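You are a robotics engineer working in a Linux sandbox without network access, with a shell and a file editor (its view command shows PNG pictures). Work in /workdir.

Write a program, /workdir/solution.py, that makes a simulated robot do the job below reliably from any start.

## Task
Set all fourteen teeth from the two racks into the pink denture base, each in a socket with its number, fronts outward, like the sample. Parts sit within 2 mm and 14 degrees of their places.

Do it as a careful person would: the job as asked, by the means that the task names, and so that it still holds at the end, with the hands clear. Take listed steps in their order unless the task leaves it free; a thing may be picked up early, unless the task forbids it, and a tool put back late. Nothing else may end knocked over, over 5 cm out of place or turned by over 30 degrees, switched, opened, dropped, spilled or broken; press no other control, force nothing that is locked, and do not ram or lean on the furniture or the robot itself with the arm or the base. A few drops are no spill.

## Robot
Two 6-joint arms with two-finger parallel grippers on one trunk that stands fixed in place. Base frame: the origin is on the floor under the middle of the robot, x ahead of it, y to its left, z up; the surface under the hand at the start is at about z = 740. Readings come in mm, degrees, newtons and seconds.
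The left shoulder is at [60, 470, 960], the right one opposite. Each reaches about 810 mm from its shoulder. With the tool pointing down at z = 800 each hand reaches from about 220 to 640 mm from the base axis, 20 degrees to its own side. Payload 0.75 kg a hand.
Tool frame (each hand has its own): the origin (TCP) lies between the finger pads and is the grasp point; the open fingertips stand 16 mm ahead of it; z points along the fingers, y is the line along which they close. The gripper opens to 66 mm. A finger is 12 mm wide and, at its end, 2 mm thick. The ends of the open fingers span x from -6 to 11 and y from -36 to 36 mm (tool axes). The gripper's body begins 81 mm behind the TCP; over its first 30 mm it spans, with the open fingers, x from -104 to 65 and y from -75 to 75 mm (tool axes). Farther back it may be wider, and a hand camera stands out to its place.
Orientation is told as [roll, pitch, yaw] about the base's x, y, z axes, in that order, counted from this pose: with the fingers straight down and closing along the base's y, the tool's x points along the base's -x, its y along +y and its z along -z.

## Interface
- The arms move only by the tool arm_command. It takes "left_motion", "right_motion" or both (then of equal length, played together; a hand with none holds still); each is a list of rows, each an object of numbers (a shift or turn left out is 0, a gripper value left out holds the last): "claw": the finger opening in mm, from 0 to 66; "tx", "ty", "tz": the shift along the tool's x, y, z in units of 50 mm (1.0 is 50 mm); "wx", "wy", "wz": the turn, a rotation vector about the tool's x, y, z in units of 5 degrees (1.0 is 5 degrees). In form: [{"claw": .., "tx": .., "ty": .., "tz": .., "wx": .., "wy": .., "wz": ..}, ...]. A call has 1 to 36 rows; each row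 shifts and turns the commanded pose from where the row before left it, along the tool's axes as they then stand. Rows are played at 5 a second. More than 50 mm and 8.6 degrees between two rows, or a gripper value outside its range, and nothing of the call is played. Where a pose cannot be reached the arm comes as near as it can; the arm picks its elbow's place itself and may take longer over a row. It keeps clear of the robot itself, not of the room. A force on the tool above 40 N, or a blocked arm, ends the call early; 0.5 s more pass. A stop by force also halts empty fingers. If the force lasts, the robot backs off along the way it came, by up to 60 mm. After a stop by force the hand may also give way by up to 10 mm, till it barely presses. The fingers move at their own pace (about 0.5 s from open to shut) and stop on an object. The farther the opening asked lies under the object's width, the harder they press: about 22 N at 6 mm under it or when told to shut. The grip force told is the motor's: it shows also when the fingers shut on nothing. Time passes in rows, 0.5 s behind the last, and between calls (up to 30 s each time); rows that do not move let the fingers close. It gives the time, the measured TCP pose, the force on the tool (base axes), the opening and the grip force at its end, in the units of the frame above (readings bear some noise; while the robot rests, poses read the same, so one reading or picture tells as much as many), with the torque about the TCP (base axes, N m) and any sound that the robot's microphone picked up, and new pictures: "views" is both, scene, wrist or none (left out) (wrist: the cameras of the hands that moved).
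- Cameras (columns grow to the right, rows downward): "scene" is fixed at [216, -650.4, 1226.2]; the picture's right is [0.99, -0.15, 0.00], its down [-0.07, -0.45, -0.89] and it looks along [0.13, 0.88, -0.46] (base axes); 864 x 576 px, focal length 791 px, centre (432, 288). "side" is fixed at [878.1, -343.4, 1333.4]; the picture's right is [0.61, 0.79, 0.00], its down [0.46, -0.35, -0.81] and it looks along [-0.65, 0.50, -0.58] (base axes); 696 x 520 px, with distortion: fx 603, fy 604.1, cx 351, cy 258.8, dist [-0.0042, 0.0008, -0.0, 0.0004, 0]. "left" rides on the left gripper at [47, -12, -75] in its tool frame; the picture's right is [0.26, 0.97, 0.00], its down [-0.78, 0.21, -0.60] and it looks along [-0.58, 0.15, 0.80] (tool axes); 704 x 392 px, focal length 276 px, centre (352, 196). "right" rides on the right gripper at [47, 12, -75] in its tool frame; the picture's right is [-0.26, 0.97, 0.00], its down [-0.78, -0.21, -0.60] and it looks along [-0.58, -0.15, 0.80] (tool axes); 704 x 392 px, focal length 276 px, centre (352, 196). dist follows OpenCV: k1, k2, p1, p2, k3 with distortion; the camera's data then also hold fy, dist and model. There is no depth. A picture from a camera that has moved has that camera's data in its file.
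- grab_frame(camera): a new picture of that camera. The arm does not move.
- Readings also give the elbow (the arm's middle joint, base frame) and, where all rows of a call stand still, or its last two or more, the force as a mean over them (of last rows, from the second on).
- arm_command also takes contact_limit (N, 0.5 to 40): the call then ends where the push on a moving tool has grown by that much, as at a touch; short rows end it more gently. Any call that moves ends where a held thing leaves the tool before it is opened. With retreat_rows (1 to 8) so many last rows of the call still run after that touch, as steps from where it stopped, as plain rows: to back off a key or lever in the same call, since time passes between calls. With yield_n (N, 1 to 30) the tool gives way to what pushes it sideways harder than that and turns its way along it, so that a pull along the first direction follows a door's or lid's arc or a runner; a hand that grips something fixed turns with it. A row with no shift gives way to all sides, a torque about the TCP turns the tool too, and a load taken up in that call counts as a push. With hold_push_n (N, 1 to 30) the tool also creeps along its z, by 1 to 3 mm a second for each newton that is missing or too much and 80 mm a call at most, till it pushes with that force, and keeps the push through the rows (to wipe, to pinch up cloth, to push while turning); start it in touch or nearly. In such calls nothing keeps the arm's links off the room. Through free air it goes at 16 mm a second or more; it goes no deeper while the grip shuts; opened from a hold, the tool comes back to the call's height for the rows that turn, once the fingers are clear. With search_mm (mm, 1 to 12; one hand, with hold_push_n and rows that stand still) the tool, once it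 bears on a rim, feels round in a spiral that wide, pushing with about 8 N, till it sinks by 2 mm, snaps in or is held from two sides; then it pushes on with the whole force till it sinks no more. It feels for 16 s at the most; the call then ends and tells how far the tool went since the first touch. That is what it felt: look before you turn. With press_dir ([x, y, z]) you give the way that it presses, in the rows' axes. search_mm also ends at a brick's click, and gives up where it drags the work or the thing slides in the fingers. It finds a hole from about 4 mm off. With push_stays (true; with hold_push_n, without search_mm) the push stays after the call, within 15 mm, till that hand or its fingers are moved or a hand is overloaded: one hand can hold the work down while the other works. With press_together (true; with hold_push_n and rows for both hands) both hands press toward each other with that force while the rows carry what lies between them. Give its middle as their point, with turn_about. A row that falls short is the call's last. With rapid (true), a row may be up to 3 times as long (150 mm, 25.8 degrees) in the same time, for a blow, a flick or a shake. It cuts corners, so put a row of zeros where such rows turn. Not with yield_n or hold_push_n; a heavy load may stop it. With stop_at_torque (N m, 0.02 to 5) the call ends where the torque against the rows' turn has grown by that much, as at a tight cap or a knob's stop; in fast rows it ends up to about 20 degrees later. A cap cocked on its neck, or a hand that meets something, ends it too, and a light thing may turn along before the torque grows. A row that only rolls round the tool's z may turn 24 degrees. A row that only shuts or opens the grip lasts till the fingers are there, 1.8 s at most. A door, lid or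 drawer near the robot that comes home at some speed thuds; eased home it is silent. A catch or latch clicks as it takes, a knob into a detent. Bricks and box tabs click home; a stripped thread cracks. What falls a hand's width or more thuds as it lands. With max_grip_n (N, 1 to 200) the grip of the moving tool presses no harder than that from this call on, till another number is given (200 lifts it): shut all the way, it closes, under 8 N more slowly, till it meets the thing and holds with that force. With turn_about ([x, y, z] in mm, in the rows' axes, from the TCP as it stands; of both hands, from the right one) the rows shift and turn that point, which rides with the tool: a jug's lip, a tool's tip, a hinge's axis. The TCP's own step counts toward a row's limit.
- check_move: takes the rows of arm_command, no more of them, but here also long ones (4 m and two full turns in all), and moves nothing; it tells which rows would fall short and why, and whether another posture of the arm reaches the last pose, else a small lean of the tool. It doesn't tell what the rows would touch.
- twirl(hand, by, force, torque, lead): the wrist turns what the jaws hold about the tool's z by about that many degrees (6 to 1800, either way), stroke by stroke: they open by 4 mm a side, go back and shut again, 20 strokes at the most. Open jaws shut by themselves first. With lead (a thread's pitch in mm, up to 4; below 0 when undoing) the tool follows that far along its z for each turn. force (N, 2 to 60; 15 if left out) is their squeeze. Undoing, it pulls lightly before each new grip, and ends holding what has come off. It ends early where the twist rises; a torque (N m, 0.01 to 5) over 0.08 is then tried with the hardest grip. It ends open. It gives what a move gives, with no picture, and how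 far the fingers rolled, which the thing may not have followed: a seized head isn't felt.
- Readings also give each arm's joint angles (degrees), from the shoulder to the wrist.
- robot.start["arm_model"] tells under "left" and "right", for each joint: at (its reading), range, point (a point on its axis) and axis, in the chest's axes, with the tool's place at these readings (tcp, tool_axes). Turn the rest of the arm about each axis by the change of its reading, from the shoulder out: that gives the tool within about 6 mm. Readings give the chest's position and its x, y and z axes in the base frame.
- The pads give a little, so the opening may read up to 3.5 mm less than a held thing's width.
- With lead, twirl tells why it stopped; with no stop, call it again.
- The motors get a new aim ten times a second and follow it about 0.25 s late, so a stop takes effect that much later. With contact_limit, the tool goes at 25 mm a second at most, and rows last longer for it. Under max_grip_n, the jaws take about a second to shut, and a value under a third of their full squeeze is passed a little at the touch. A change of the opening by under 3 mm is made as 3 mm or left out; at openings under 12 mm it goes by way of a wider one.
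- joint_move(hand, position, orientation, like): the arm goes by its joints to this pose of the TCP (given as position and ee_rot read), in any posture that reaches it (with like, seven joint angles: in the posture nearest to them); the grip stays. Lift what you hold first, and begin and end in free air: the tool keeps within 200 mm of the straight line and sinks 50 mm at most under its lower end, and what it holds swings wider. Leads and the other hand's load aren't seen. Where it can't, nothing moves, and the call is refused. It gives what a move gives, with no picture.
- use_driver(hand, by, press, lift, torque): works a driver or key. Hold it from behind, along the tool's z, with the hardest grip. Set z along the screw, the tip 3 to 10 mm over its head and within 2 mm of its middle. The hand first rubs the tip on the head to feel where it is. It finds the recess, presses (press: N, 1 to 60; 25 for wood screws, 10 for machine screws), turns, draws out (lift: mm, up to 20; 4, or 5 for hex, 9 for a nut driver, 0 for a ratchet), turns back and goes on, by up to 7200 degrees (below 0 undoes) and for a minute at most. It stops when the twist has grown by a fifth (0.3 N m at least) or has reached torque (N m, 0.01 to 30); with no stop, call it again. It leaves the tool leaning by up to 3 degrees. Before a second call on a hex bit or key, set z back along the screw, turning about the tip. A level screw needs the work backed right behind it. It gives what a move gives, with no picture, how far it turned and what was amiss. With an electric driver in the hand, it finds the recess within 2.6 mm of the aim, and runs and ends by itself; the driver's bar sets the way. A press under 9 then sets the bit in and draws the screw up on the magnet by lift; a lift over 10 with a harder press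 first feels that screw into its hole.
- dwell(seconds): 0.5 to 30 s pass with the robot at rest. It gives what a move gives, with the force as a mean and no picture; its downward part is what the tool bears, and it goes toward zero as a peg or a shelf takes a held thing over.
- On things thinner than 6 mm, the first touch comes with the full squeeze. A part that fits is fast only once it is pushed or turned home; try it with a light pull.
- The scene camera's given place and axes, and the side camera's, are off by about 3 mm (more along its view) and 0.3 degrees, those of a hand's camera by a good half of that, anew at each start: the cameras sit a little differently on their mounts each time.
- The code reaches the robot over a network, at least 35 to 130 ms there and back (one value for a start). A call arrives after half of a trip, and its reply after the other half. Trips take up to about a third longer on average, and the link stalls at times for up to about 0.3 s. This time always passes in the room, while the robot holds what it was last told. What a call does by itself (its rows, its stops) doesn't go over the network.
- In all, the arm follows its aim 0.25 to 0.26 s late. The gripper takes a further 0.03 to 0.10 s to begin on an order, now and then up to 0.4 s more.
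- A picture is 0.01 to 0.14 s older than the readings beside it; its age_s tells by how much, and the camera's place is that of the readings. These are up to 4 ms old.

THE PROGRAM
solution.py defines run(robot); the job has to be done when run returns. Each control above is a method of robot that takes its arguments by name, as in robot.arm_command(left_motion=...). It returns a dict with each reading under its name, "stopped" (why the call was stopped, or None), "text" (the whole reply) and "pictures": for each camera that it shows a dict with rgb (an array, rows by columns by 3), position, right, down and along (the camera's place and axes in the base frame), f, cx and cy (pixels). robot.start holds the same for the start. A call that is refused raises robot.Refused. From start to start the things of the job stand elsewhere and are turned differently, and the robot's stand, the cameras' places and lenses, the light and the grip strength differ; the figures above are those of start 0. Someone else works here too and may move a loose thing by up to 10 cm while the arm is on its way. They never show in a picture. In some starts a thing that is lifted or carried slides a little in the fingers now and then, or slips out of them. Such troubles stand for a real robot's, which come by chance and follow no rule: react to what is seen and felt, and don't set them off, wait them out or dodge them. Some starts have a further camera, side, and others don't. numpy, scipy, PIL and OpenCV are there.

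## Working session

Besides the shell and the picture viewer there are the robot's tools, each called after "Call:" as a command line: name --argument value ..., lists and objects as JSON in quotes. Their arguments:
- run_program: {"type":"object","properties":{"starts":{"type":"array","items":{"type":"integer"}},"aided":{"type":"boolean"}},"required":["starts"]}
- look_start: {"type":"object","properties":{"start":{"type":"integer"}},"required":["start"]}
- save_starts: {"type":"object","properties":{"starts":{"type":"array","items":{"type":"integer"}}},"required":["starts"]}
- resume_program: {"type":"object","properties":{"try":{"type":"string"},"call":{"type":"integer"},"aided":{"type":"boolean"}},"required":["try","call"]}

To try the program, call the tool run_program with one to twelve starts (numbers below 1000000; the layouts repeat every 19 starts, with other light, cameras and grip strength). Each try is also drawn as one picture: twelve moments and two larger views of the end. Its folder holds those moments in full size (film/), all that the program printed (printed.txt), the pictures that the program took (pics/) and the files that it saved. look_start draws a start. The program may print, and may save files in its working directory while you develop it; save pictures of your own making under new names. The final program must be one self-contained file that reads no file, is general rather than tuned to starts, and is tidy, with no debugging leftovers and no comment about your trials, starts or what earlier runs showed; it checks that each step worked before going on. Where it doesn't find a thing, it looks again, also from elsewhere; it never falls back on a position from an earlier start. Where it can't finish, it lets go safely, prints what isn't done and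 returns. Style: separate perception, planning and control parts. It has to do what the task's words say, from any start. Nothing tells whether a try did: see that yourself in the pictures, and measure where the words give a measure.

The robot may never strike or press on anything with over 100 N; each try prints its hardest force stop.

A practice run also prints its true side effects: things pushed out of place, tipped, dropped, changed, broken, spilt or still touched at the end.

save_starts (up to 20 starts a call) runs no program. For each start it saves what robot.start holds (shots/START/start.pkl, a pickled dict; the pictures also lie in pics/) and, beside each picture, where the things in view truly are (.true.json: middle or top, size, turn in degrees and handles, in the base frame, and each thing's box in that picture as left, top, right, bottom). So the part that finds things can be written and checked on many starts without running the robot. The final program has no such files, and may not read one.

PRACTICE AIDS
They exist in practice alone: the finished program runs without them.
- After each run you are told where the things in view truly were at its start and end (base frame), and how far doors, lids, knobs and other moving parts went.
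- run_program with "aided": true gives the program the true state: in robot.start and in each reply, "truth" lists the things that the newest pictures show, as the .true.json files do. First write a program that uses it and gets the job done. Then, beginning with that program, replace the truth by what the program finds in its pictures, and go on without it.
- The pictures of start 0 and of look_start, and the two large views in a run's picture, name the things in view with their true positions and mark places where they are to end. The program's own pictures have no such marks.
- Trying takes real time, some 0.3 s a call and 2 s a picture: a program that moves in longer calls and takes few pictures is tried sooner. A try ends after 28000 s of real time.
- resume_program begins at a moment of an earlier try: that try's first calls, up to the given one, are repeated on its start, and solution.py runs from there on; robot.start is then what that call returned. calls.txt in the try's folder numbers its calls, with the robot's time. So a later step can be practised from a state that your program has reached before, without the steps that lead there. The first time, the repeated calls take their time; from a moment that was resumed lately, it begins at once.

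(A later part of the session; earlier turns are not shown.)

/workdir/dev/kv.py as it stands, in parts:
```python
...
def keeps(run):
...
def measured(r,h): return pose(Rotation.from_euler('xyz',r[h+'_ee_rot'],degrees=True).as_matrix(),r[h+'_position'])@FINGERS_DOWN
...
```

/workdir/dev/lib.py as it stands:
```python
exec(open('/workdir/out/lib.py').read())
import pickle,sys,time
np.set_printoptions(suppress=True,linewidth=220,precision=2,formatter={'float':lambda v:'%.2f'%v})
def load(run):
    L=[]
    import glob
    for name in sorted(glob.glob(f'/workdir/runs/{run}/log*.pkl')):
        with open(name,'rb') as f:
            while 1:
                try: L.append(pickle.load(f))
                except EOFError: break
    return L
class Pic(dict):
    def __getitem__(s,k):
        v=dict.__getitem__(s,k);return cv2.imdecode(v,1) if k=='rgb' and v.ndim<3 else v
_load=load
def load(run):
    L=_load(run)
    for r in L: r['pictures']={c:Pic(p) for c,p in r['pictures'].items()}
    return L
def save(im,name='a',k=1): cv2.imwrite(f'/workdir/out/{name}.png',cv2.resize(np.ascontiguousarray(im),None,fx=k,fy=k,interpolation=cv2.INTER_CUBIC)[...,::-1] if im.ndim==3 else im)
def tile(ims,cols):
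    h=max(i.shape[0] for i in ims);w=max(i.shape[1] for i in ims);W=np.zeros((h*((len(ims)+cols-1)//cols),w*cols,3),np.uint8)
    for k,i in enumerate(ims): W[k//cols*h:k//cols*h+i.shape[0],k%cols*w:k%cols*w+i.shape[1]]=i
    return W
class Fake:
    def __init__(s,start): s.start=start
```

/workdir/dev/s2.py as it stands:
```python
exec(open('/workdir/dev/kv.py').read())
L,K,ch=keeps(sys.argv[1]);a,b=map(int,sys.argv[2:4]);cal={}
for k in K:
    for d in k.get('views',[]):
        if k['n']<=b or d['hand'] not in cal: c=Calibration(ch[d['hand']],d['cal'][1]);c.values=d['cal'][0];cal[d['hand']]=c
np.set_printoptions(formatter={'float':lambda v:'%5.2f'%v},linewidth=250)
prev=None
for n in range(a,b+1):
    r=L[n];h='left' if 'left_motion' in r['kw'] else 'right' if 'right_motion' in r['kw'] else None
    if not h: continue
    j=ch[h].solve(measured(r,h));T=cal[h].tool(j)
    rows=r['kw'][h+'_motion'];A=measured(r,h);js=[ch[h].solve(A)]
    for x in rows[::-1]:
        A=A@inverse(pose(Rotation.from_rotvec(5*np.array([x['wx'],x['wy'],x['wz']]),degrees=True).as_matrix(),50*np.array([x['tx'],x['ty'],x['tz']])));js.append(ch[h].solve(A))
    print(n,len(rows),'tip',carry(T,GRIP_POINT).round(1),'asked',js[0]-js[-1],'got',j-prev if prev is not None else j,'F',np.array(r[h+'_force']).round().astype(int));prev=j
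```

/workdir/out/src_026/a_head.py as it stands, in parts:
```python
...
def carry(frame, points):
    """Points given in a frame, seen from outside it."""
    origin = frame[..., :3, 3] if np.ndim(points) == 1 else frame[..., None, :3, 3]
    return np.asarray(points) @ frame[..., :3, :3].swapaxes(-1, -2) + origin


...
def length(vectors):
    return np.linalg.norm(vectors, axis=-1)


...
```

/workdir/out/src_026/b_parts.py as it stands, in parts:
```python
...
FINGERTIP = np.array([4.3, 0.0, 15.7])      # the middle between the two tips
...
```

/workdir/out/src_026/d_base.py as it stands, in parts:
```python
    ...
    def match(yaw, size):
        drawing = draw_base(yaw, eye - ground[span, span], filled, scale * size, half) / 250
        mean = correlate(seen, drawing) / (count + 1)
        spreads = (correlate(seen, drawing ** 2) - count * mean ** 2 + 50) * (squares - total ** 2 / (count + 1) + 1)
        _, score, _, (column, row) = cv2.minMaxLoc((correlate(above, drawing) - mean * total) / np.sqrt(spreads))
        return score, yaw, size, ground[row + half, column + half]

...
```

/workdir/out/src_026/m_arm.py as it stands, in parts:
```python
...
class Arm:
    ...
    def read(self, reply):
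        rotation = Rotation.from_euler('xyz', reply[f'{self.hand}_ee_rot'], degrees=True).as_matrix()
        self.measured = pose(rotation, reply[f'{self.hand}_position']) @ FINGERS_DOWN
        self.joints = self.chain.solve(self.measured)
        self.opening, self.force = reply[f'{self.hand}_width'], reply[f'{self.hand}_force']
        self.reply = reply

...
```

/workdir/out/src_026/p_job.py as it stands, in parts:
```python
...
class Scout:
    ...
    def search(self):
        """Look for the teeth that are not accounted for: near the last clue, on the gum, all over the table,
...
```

```bash
cd /workdir; cat > dev/s4.py <<'E'
exec(open('/workdir/dev/kv.py').read())
import re
out=[]
for r in sys.argv[1:]:
    L,K,ch=keeps(r);T=open('/workdir/runs/'+r+'/out.txt').read().split('\n');cur=None
    for i,l in enumerate(T):
        m=re.search(r'----- (\w+).* for \d \w+ (\w+) lean (\S+) skew (\S+) (rolling)?',l)
        if m: cur=dict(kind=m[1],hand=m[2],lean=int(m[3]),skew=int(m[4]),roll=bool(m[5]))
        m=re.match(r'#(\d+) \S+ down \[(.*)\] tilt (\S+)',l)
        if m and float(m[3])<20:
            n=int(m[1]);h=cur['hand'];z=float(m[2].split()[2])-740
            ex=[x for x in T[i:i+8] if 'examined' in x or 'nothing at' in x];t=re.search(r'tilt (\d+)',ex[0]) if ex else None
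            fell=not t or int(t[1])>20
            P=[carry(measured(L[k],h),FINGERTIP) for k in range(n-4,n+2)];d=np.array(P)-P[4]
            out.append((fell,round(L[n][h+'_grasp_force']),cur['kind'][:4],'r'*cur['roll'],cur['lean'],'z %s'%' '.join('%.1f'%v for v in d[1:,2]+z),'| xy %s'%' '.join('%.1f'%v for v in length(np.diff(d[1:,:2],axis=0))),'| F %s'%' '.join('%.0f'%L[k][h+'_force'][2] for k in range(n-3,n+2)),r[:3]+r[9:],n))
for o in sorted(out): print(*o)
E
export OMP_NUM_THREADS=1; python3 dev/s4.py $(cd runs; ls -d 02[126]*)
```

```text
False 3 mola  41 z 4.3 -0.3 -0.5 -0.4 -0.1 | xy 1.4 0.2 0.7 0.0 | F -0 6 5 -3 -3 02130 486
False 5 cent  44 z 4.3 0.0 -0.1 -0.5 -0.3 | xy 1.3 0.2 0.7 0.2 | F -1 5 7 -2 -2 02669 280
False 5 cent  51 z 5.5 0.5 -0.2 -0.3 -0.6 | xy 1.4 1.0 0.2 0.6 | F -1 3 5 -5 -5 02250 185
False 6 cani  42 z -0.7 -0.8 -1.8 -1.8 -1.5 | xy 0.2 0.6 0.3 0.8 | F 4 7 7 -2 -4 02652 401
False 6 cent  40 z -1.1 -2.2 -2.8 -3.1 -3.3 | xy 0.2 0.6 0.6 0.7 | F 6 7 8 -3 -4 02652 606
False 6 late  -46 z 4.7 0.4 0.3 -0.1 0.1 | xy 2.3 0.2 0.2 0.1 | F -0 5 5 -4 -4 02242 160
False 7 cani  39 z -0.2 -0.5 -0.8 -0.9 -0.9 | xy 0.3 0.3 0.3 0.0 | F 4 5 6 -3 1 02660 408
False 7 late  40 z 41.6 3.1 -0.4 -0.4 -0.4 | xy 2.8 1.5 0.1 0.1 | F -1 -2 9 -1 0 02655 637
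False 8 cani  -46 z 2.1 -1.7 -2.2 -2.2 -2.3 | xy 0.8 0.3 0.1 0.3 | F 1 3 6 -3 0 02660 509
False 8 cani  40 z 1.9 -0.2 -0.2 -0.2 0.0 | xy 0.6 0.0 0.0 0.1 | F 2 5 6 -3 0 02241 341
False 8 cani r 47 z 42.3 2.1 -1.1 -0.9 -0.8 | xy 0.8 1.4 0.2 0.2 | F -1 -2 10 -1 -1 02645 504
False 9 cani  8 z 4.6 -0.2 -0.2 -0.1 -0.1 | xy 1.3 0.1 0.0 0.1 | F -1 6 7 -2 -3 02651 328
False 9 cent  8 z 2.1 0.7 0.6 0.6 1.4 | xy 0.7 0.2 0.3 0.6 | F -2 4 8 -2 -2 02646 191
False 9 cent r 40 z 5.3 0.1 -0.5 -0.2 -0.0 | xy 2.6 0.5 0.4 0.2 | F -1 2 6 -3 -1 02247 479
False 9 late  51 z 2.7 -1.2 -1.3 -1.0 -1.2 | xy 1.6 0.0 0.1 0.2 | F -2 6 8 -5 -5 02247 413
False 10 cani  8 z 6.7 2.7 0.4 0.4 0.6 | xy 1.0 1.0 0.5 0.3 | F -0 2 6 -4 -1 02646 273
False 10 cani  39 z 0.8 0.8 0.7 1.1 2.4 | xy 0.3 0.1 0.6 0.8 | F 6 5 6 -3 -1 02660 337
False 10 cani  39 z 2.5 -0.6 -0.6 -0.5 -1.4 | xy 1.2 0.1 0.2 1.1 | F -1 6 6 -2 -4 02644 184
False 10 cent  44 z 3.0 0.3 0.3 0.3 0.2 | xy 1.3 0.1 0.4 0.1 | F 0 5 6 -3 -0 02660 171
False 10 cent r 44 z 1.7 1.2 0.9 1.1 1.4 | xy 0.4 0.1 1.8 0.5 | F -2 4 7 -2 -1 02655 322
False 10 late  8 z 5.3 -0.6 -0.6 -0.3 -0.1 | xy 2.1 0.1 0.3 0.3 | F -1 5 6 -3 -3 02660 678
False 10 prem  -42 z -0.7 -0.7 -0.8 -0.6 0.0 | xy 0.1 0.1 0.8 0.4 | F 4 5 6 -2 -0 02669 423
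False 11 cani  8 z -0.2 -0.2 -0.2 0.1 0.1 | xy 0.1 0.1 0.2 0.4 | F 5 5 6 -2 -3 02655 691
False 11 cani  8 z 4.8 -0.4 -0.4 -0.3 -0.0 | xy 1.6 0.0 0.9 0.3 | F -0 6 6 -2 -2 02669 482
False 11 cent  0 z 5.4 -0.3 -0.3 -0.2 -0.1 | xy 0.9 0.1 0.0 0.1 | F 0 5 6 -2 -2 02655 399
False 12 cani r 15 z 43.9 4.4 0.6 0.7 0.9 | xy 3.4 1.6 0.1 0.0 | F -0 -0 6 -4 -3 02645 267
False 12 late  34 z 2.8 -0.3 -0.3 -0.1 0.2 | xy 1.3 0.1 0.4 0.3 | F -1 6 6 -4 -4 02651 191
False 16 mola  39 z 3.8 0.1 0.1 0.4 0.4 | xy 1.1 0.1 0.2 0.3 | F -2 6 7 -3 -3 02660 250
False 16 mola  40 z 5.1 1.6 0.4 0.8 2.2 | xy 1.1 0.1 0.7 1.6 | F -1 3 6 -3 -2 02241 648
False 19 mola  39 z 5.1 0.4 0.4 0.5 0.7 | xy 2.1 0.1 0.1 0.1 | F 1 6 6 -2 -1 02241 743
False 25 cani  8 z 6.1 0.8 0.7 1.0 0.7 | xy 1.9 0.1 0.6 0.4 | F -1 5 6 -2 -2 02136 455
False 25 cent  0 z 2.6 1.5 0.1 0.8 3.6 | xy 0.8 0.4 1.6 1.7 | F -1 3 8 -3 -2 02136 298
False 25 cent r 44 z 1.8 0.9 0.8 0.8 0.9 | xy 0.6 0.3 0.6 0.2 | F 3 4 4 -1 -5 02136 352
False 25 late r 8 z 3.4 -0.3 -0.3 -0.1 0.1 | xy 1.5 0.1 0.6 1.1 | F -2 6 6 -3 -1 02136 401
False 25 prem  39 z 44.6 2.2 -0.6 -0.5 -0.4 | xy 1.4 1.8 0.2 0.2 | F -1 -4 8 -4 -3 02136 628
False 26 cani r 34 z -1.0 -1.0 -1.0 -1.0 -0.8 | xy 0.1 0.2 0.1 0.3 | F 5 5 6 -1 -2 02136 579
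False 28 cani  8 z 0.1 0.1 0.1 0.5 0.6 | xy 0.1 0.1 0.1 0.4 | F 4 5 8 -3 -3 02241 252
False 28 cani  28 z 5.0 0.4 0.4 0.7 0.6 | xy 1.7 0.5 0.0 0.7 | F -1 5 6 -3 -3 02241 227
False 28 cent  44 z 44.0 4.6 0.8 0.7 0.7 | xy 1.0 1.4 0.0 0.1 | F 0 -0 7 -2 -1 02241 177
False 28 cent r 39 z 0.6 0.6 0.6 0.5 0.7 | xy 0.1 0.3 0.2 0.7 | F 4 5 6 -3 -4 02130 564
False 28 late  8 z 1.6 0.3 0.2 0.8 1.4 | xy 1.4 0.0 0.1 0.1 | F 4 4 6 -3 -4 02241 443
False 28 prem  22 z 45.4 2.3 1.1 1.3 1.4 | xy 2.6 0.6 0.1 0.2 | F -0 -2 9 -3 -2 02130 211
False 28 prem  44 z 3.8 0.0 0.0 -0.1 -0.1 | xy 2.0 0.1 0.0 0.1 | F -2 6 7 -4 0 02241 560
False 29 mola  40 z 3.5 0.3 0.3 0.4 0.6 | xy 1.7 0.1 0.1 0.2 | F -2 6 8 -3 -3 02240 153
False 30 cani  15 z 6.3 2.0 -0.5 -0.3 -1.1 | xy 2.0 0.5 0.1 1.2 | F -1 3 7 -2 -3 02240 262
False 30 cent  39 z 3.8 -0.5 -0.6 -0.5 -0.6 | xy 1.9 0.1 0.1 0.6 | F 0 6 7 -1 -2 02240 239
False 31 cani  8 z 4.2 -0.5 -0.5 -0.4 -0.2 | xy 1.7 0.2 0.1 0.2 | F -2 7 6 0 -3 02239 285
False 31 cent  8 z 0.2 0.2 0.1 0.3 -1.1 | xy 0.1 0.1 0.3 1.2 | F 6 7 7 -3 -3 02239 361
False 31 cent  22 z 0.1 0.1 0.1 0.1 0.2 | xy 0.1 0.1 0.9 0.5 | F 5 4 6 -3 -3 02239 220
False 33 cani  8 z 1.9 -1.1 -1.1 -1.3 -1.1 | xy 1.1 0.0 0.2 0.1 | F 2 4 6 -2 -2 02242 450
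False 33 cani  8 z 3.6 -0.7 -0.7 -0.6 -0.6 | xy 1.8 0.2 0.3 0.2 | F -1 5 8 1 -2 02250 396
False 33 cani  8 z 4.7 -0.3 -0.3 -0.1 0.1 | xy 1.2 0.0 0.5 0.8 | F -1 5 8 -2 -2 02132 296
False 33 cani  22 z 2.6 -0.3 -0.3 -0.2 -1.1 | xy 0.7 0.1 0.3 0.7 | F -1 5 7 -3 -3 02135 248
False 33 cani  34 z -0.8 -0.8 -1.0 -0.9 -1.1 | xy 0.2 0.6 0.4 0.4 | F 5 7 8 -3 1 02238 209
False 33 cent  28 z -0.3 -0.3 -0.2 0.6 -2.0 | xy 0.2 0.5 0.5 0.7 | F 4 5 5 -2 -3 02247 345
False 33 cent r 22 z 2.4 -0.0 -0.0 0.2 0.3 | xy 1.2 0.0 0.0 0.1 | F -1 6 7 -4 -4 02243 223
False 33 late  15 z 41.8 2.8 0.5 0.2 0.4 | xy 4.7 1.1 0.2 1.0 | F -1 -3 8 -4 -4 02242 181
False 33 late  28 z 0.6 -0.2 -0.2 0.3 0.3 | xy 0.4 0.1 0.5 0.9 | F 2 5 7 -2 -2 02132 160
False 33 late r -42 z 3.9 -0.1 -0.1 0.5 0.7 | xy 1.5 0.3 0.5 0.2 | F -0 7 10 -2 -1 02243 273
False 33 mola  8 z 3.4 -0.6 -0.6 -1.0 -1.8 | xy 1.9 0.1 0.2 0.6 | F -2 4 6 -1 -2 02242 589
False 33 mola  8 z 3.7 -0.6 -0.6 -0.5 -2.6 | xy 1.4 0.1 0.1 0.9 | F -1 6 9 -0 -3 02250 643
False 33 prem  -18 z 2.5 -0.2 -0.2 -0.2 0.1 | xy 1.3 0.1 1.0 0.8 | F -2 4 6 -2 -2 02250 415
False 33 prem  8 z 4.6 -0.8 -0.8 -0.6 -0.3 | xy 2.3 0.1 0.9 0.2 | F -1 6 8 -3 -2 02135 171
False 33 prem  22 z 5.7 -0.1 -0.1 -0.1 -0.0 | xy 2.5 0.2 0.1 0.0 | F -1 5 7 -2 -3 02249 571
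False 33 prem  22 z 6.2 -0.5 -0.6 -0.4 -0.3 | xy 2.3 0.1 0.5 0.1 | F -0 3 8 -3 -1 02242 571
False 34 cent r 44 z 3.5 -0.5 -0.5 -0.5 -0.1 | xy 1.2 0.1 0.5 0.7 | F -1 6 8 -1 -4 02249 400
True 4 cani r 38 z -0.2 -0.7 -1.2 -1.0 -0.8 | xy 0.3 0.8 0.3 0.2 | F 4 5 6 -2 -3 02652 355
True 5 cent  49 z -0.1 -0.4 -0.3 -0.3 0.0 | xy 0.1 0.5 0.1 0.3 | F 4 5 7 -4 -4 02669 168
True 5 cent  58 z -0.1 -1.0 -1.4 -1.9 -1.8 | xy 0.3 0.0 0.5 0.0 | F 6 7 5 -3 -3 02669 190
True 6 cent  38 z 4.7 -0.1 -0.3 -0.6 -0.3 | xy 1.7 0.6 1.0 0.1 | F -1 6 7 -1 -2 02669 234
True 7 cani  39 z 0.1 -0.4 -0.4 0.7 1.2 | xy 0.3 0.0 0.3 1.8 | F 1 4 6 -2 -1 02241 297
True 7 cani r 48 z 6.2 1.8 -0.1 -0.1 0.1 | xy 1.5 0.6 0.1 0.2 | F 2 3 7 -2 -4 02660 481
True 9 cani  8 z 5.9 1.7 -0.5 1.4 2.7 | xy 2.7 0.7 0.6 1.4 | F -1 4 7 -3 -2 02660 359
True 10 cani r 8 z 4.4 0.0 -0.5 -0.5 -0.5 | xy 2.1 0.1 0.1 0.4 | F -1 2 8 -2 0 02660 424
True 10 cani r 22 z 3.9 -1.0 -1.1 -0.1 0.2 | xy 2.0 0.2 0.4 0.1 | F -1 7 8 -2 -2 02652 311
True 10 cent  34 z -0.5 -1.6 -1.9 -2.0 -1.7 | xy 1.4 0.6 0.9 0.4 | F 7 7 8 -2 -2 02652 563
True 10 late r 8 z 6.5 0.7 0.7 4.6 5.5 | xy 2.2 0.1 3.1 0.3 | F -1 6 7 -1 -1 02655 509
True 28 cani r 8 z 0.2 0.2 0.2 0.9 0.9 | xy 0.1 0.1 0.3 0.3 | F 3 5 8 -1 0 02241 274
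True 33 late r 22 z 44.4 3.1 1.5 1.1 1.4 | xy 0.2 1.1 0.3 0.3 | F -1 -2 8 -2 -3 02242 139
```

```bash
cd /workdir; export OMP_NUM_THREADS=1; python3 dev/s2.py 026_start55 505 510; python3 dev/s2.py 026_start55 521 528; python3 dev/s2.py 026_start55 563 569;  python3 dev/s2.py 026_start55 597 601; python3 dev/s2.py 026_start55 546 556; grep -E "^#(24[0-9]|25[0-9]|260) " runs/026_start52/out.txt | cut -c1-150; grep -E "settled" runs/026_start45/out.txt | sed -n '7,14p'
```

```text
505 12 tip [439.40 -50.70 795.50] asked [23.05 -5.62  8.73 -9.51  3.08 115.02] got [50.40 64.88 41.44 -8.26 72.70 101.53] F [-3 -4  0]
506 6 tip [439.90 -49.60 755.10] asked [-0.01  3.50  1.13 -0.22 -4.58  0.66] got [-0.01  3.65  0.91 -0.18 -4.71  0.78] F [ 4  7 -1]
507 2 tip [438.60 -51.30 749.30] asked [ 0.05  1.68  0.24  0.05 -0.05  0.13] got [-0.01  0.60 -0.03 -0.00  0.03 -0.03] F [ -9 -12   6]
508 2 tip [438.70 -51.20 749.30] asked [ 0.00  0.12  0.00 -0.00 -0.00  0.00] got [-0.00  0.04 -0.07  0.00  0.04 -0.01] F [-2 -3  7]
509 2 tip [440.50 -48.70 753.20] asked [-0.00 -1.93 -0.04 -0.00  0.02 -0.00] got [ 0.01  0.03 -0.85  0.06  0.43  0.08] F [-4 -6 -1]
510 2 tip [440.80 -48.70 754.10] asked [-0.00 -0.00  0.00 -0.00 -0.00  0.00] got [ 0.02  0.00 -0.18 -0.09  0.20  0.02] F [-7 -9 -1]
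521 3 tip [433.10 -53.10 747.50] asked [-0.02 -0.01 -0.03  0.03  0.01  0.06] got [48.45 69.32 42.03 -0.74 68.03 -1.07] F [ 0  1 -1]
522 3 tip [433.10 -53.00 747.70] asked [ 0.04 -0.05  0.01 -0.07  0.01  0.01] got [ 0.01 -0.00 -0.04  0.00  0.04  0.01] F [ 1  0 -1]
523 3 tip [432.50 -53.60 748.00] asked [ 0.00 -0.00 -0.04  0.00  0.05  0.00] got [ 0.01  0.03 -0.10 -0.01  0.37 -0.10] F [-4 -4  0]
524 2 tip [431.20 -55.10 743.40] asked [ 0.01  1.92 -0.04 -0.00  0.15 -0.07] got [ 0.00  0.54 -0.15 -0.01  0.21  0.10] F [-11 -14   6]
525 2 tip [431.30 -55.00 743.40] asked [ 0.00  0.19  0.01  0.00 -0.00 -0.00] got [-0.00  0.04 -0.08  0.00  0.04 -0.00] F [-3 -3  7]
526 2 tip [432.10 -54.10 745.00] asked [-0.00 -2.03 -0.08 -0.00  0.04  0.00] got [-0.00  0.06 -0.45  0.00  0.29 -0.01] F [-7 -7 -2]
528 2 tip [432.60 -53.40 746.40] asked [ 0.00  0.00 -0.00  0.00  0.00 -0.00] got [ 0.00 -0.12 -0.04  0.00 -0.04 -0.00] F [0 0 0]
563 5 tip [424.30 37.40 751.10] asked [-0.08  2.09 -2.01  0.08  0.45 -0.69] got [43.09 73.92 41.50 41.68 56.01 75.59] F [-9 -8  1]
564 3 tip [424.50 37.50 750.90] asked [ 0.14 -0.54  0.99 -0.02 -1.02 -0.15] got [ 0.10  0.01 -0.14 -0.49 -0.03  0.18] F [-4 -3  0]
565 3 tip [425.40 38.10 750.40] asked [ 0.10  0.00 -0.10 -0.38 -0.00  0.13] got [ 0.06 -0.03  0.14 -0.03 -0.53 -0.20] F [-3 -3 -2]
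566 3 tip [425.40 38.20 750.60] asked [ 0.04 -0.02  0.10 -0.03 -0.15 -0.14] got [ 0.01 -0.01 -0.03 -0.02  0.02  0.03] F [-1 -1 -1]
567 3 tip [424.10 38.90 750.50] asked [ 0.01 -0.00 -0.02 -0.02  0.02  0.02] got [ 0.12 -0.01  0.04  0.02  0.02 -0.09] F [ 2  2 -2]
568 2 tip [424.20 38.20 749.20] asked [ 0.00  1.85  0.06  0.01  0.00 -0.07] got [-0.06  0.10  0.08  0.05 -0.06 -0.09] F [-3 -4  7]
569 2 tip [424.10 38.20 749.20] asked [ 0.00 -2.29 -0.07 -0.02  0.03  0.03] got [ 0.02 -0.02 -0.01 -0.08  0.02  0.32] F [ 5  4 -3]
597 15 tip [425.40 42.00 794.40] asked [32.36 67.62 -64.27 41.39 -16.27 79.54] got [43.59 68.86 42.86 39.95 57.06 81.22] F [-7 -6  1]
598 5 tip [424.60 40.80 761.10] asked [-0.02  3.12 -0.31  1.22 -2.09 -2.22] got [-0.11  3.53 -0.26  1.53 -2.08 -2.85] F [-1 -2 -1]
599 5 tip [426.20 41.50 750.00] asked [-0.09  2.21 -2.31  0.02  0.81 -1.00] got [-0.19  2.13 -1.99  0.34  0.47 -0.95] F [-2 -1 -1]
600 2 tip [426.30 41.20 749.10] asked [-0.06  1.95 -0.10  0.09  0.05  0.21] got [-0.06  0.12 -0.04  0.13  0.03 -0.06] F [-5 -7  9]
601 2 tip [426.20 41.20 749.20] asked [-0.00 -2.25 -0.03 -0.01  0.02  0.01] got [ 0.01 -0.03  0.04  0.01 -0.01 -0.00] F [ 5  6 -2]
546 5 tip [423.70 36.30 758.20] asked [-0.00  2.54  0.74  0.00 -3.28 -0.00] got [-50.77 69.77 38.74  2.19 70.81  1.91] F [ 5 -5 -1]
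547 5 tip [425.20 36.50 743.50] asked [ 0.06  1.73 -1.22 -0.00 -0.46 -0.99] got [ 0.16  2.25 -1.55 -0.08 -0.16 -0.92] F [ 10 -13  -2]
548 3 tip [428.50 32.00 754.00] asked [ 0.05 -0.32  0.59 -0.04 -0.58 -0.10] got [-0.02 -0.82 -0.47 -0.04 -0.01 -0.01] F [-9 11  1]
549 3 tip [427.80 33.40 748.20] asked [-0.01  0.27 -0.37 -0.03  0.42 -0.01] got [ 0.03  0.88 -0.62  0.02  0.44  0.04] F [ 5 -6  0]
550 3 tip [428.00 30.00 750.50] asked [-0.02  0.30 -0.64  0.01  0.54  0.03] got [-0.19  0.49 -1.46 -0.01  0.87 -0.16] F [-8 10  0]
551 3 tip [430.00 30.30 752.70] asked [ 0.02  0.72 -1.55 -0.01  1.42 -0.11] got [ 0.17  0.98 -2.40 -0.00  2.12  0.04] F [-10  12   1]
552 2 tip [429.80 31.00 746.30] asked [ 0.02  2.44 -2.43 -0.00  1.39  0.03] got [-0.01  1.17 -1.06  0.11  0.49 -0.02] F [-7  7  3]
553 2 tip [428.60 31.70 743.40] asked [-0.00  0.29  0.01 -0.00 -0.00 -0.00] got [-0.01  0.23  0.12 -0.10 -0.04  0.02] F [-11  14   2]
554 2 tip [428.60 31.70 743.40] asked [-0.00  0.21  0.01 -0.00 -0.00 -0.00] got [ 0.00  0.00  0.00  0.00  0.00  0.00] F [-8 10  4]
555 2 tip [428.70 31.70 743.30] asked [-0.00  0.21  0.01 -0.00 -0.00 -0.00] got [ 0.04  0.03 -0.05 -0.10  0.02  0.07] F [  7 -10   9]
556 2 tip [428.70 31.80 743.30] asked [ 0.00 -1.66 -0.03  0.00  0.01  0.00] got [ 0.01 -0.15  0.30 -0.00 -0.25 -0.00] F [ 13 -16   0]
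#247 t580 settled [0.0 -0.9 2.9]
#247 t580 TROUBLE the fingers could not be brought round the lateral incisor
#251 t587 ----- lateral incisor [479.1 52.7 748.1] for 2 right left lean 0 skew 0 rolling w 5.9
#253 t595 confirm u 0.10 [0.5 -0.7 -0.0 0.0 0.0 0.4]
#260 t604 settled [0.2 -1.7 -0.6]
#260 t604 TROUBLE the fingers could not be brought round the lateral incisor
#314 t732 settled [-0.0 -0.5 -0.4]
#345 t784 settled [0.1 0.4 0.4]
#368 t859 settled [0.3 -0.6 5.8]
#388 t893 settled [2.0 -1.7 7.1]
#402 t920 settled [1.0 -1.4 4.9]
#423 t956 settled [1.2 -3.4 9.5]
#435 t981 settled [-0.1 0.4 0.2]
#468 t1069 settled [0.3 -0.1 3.1]
```

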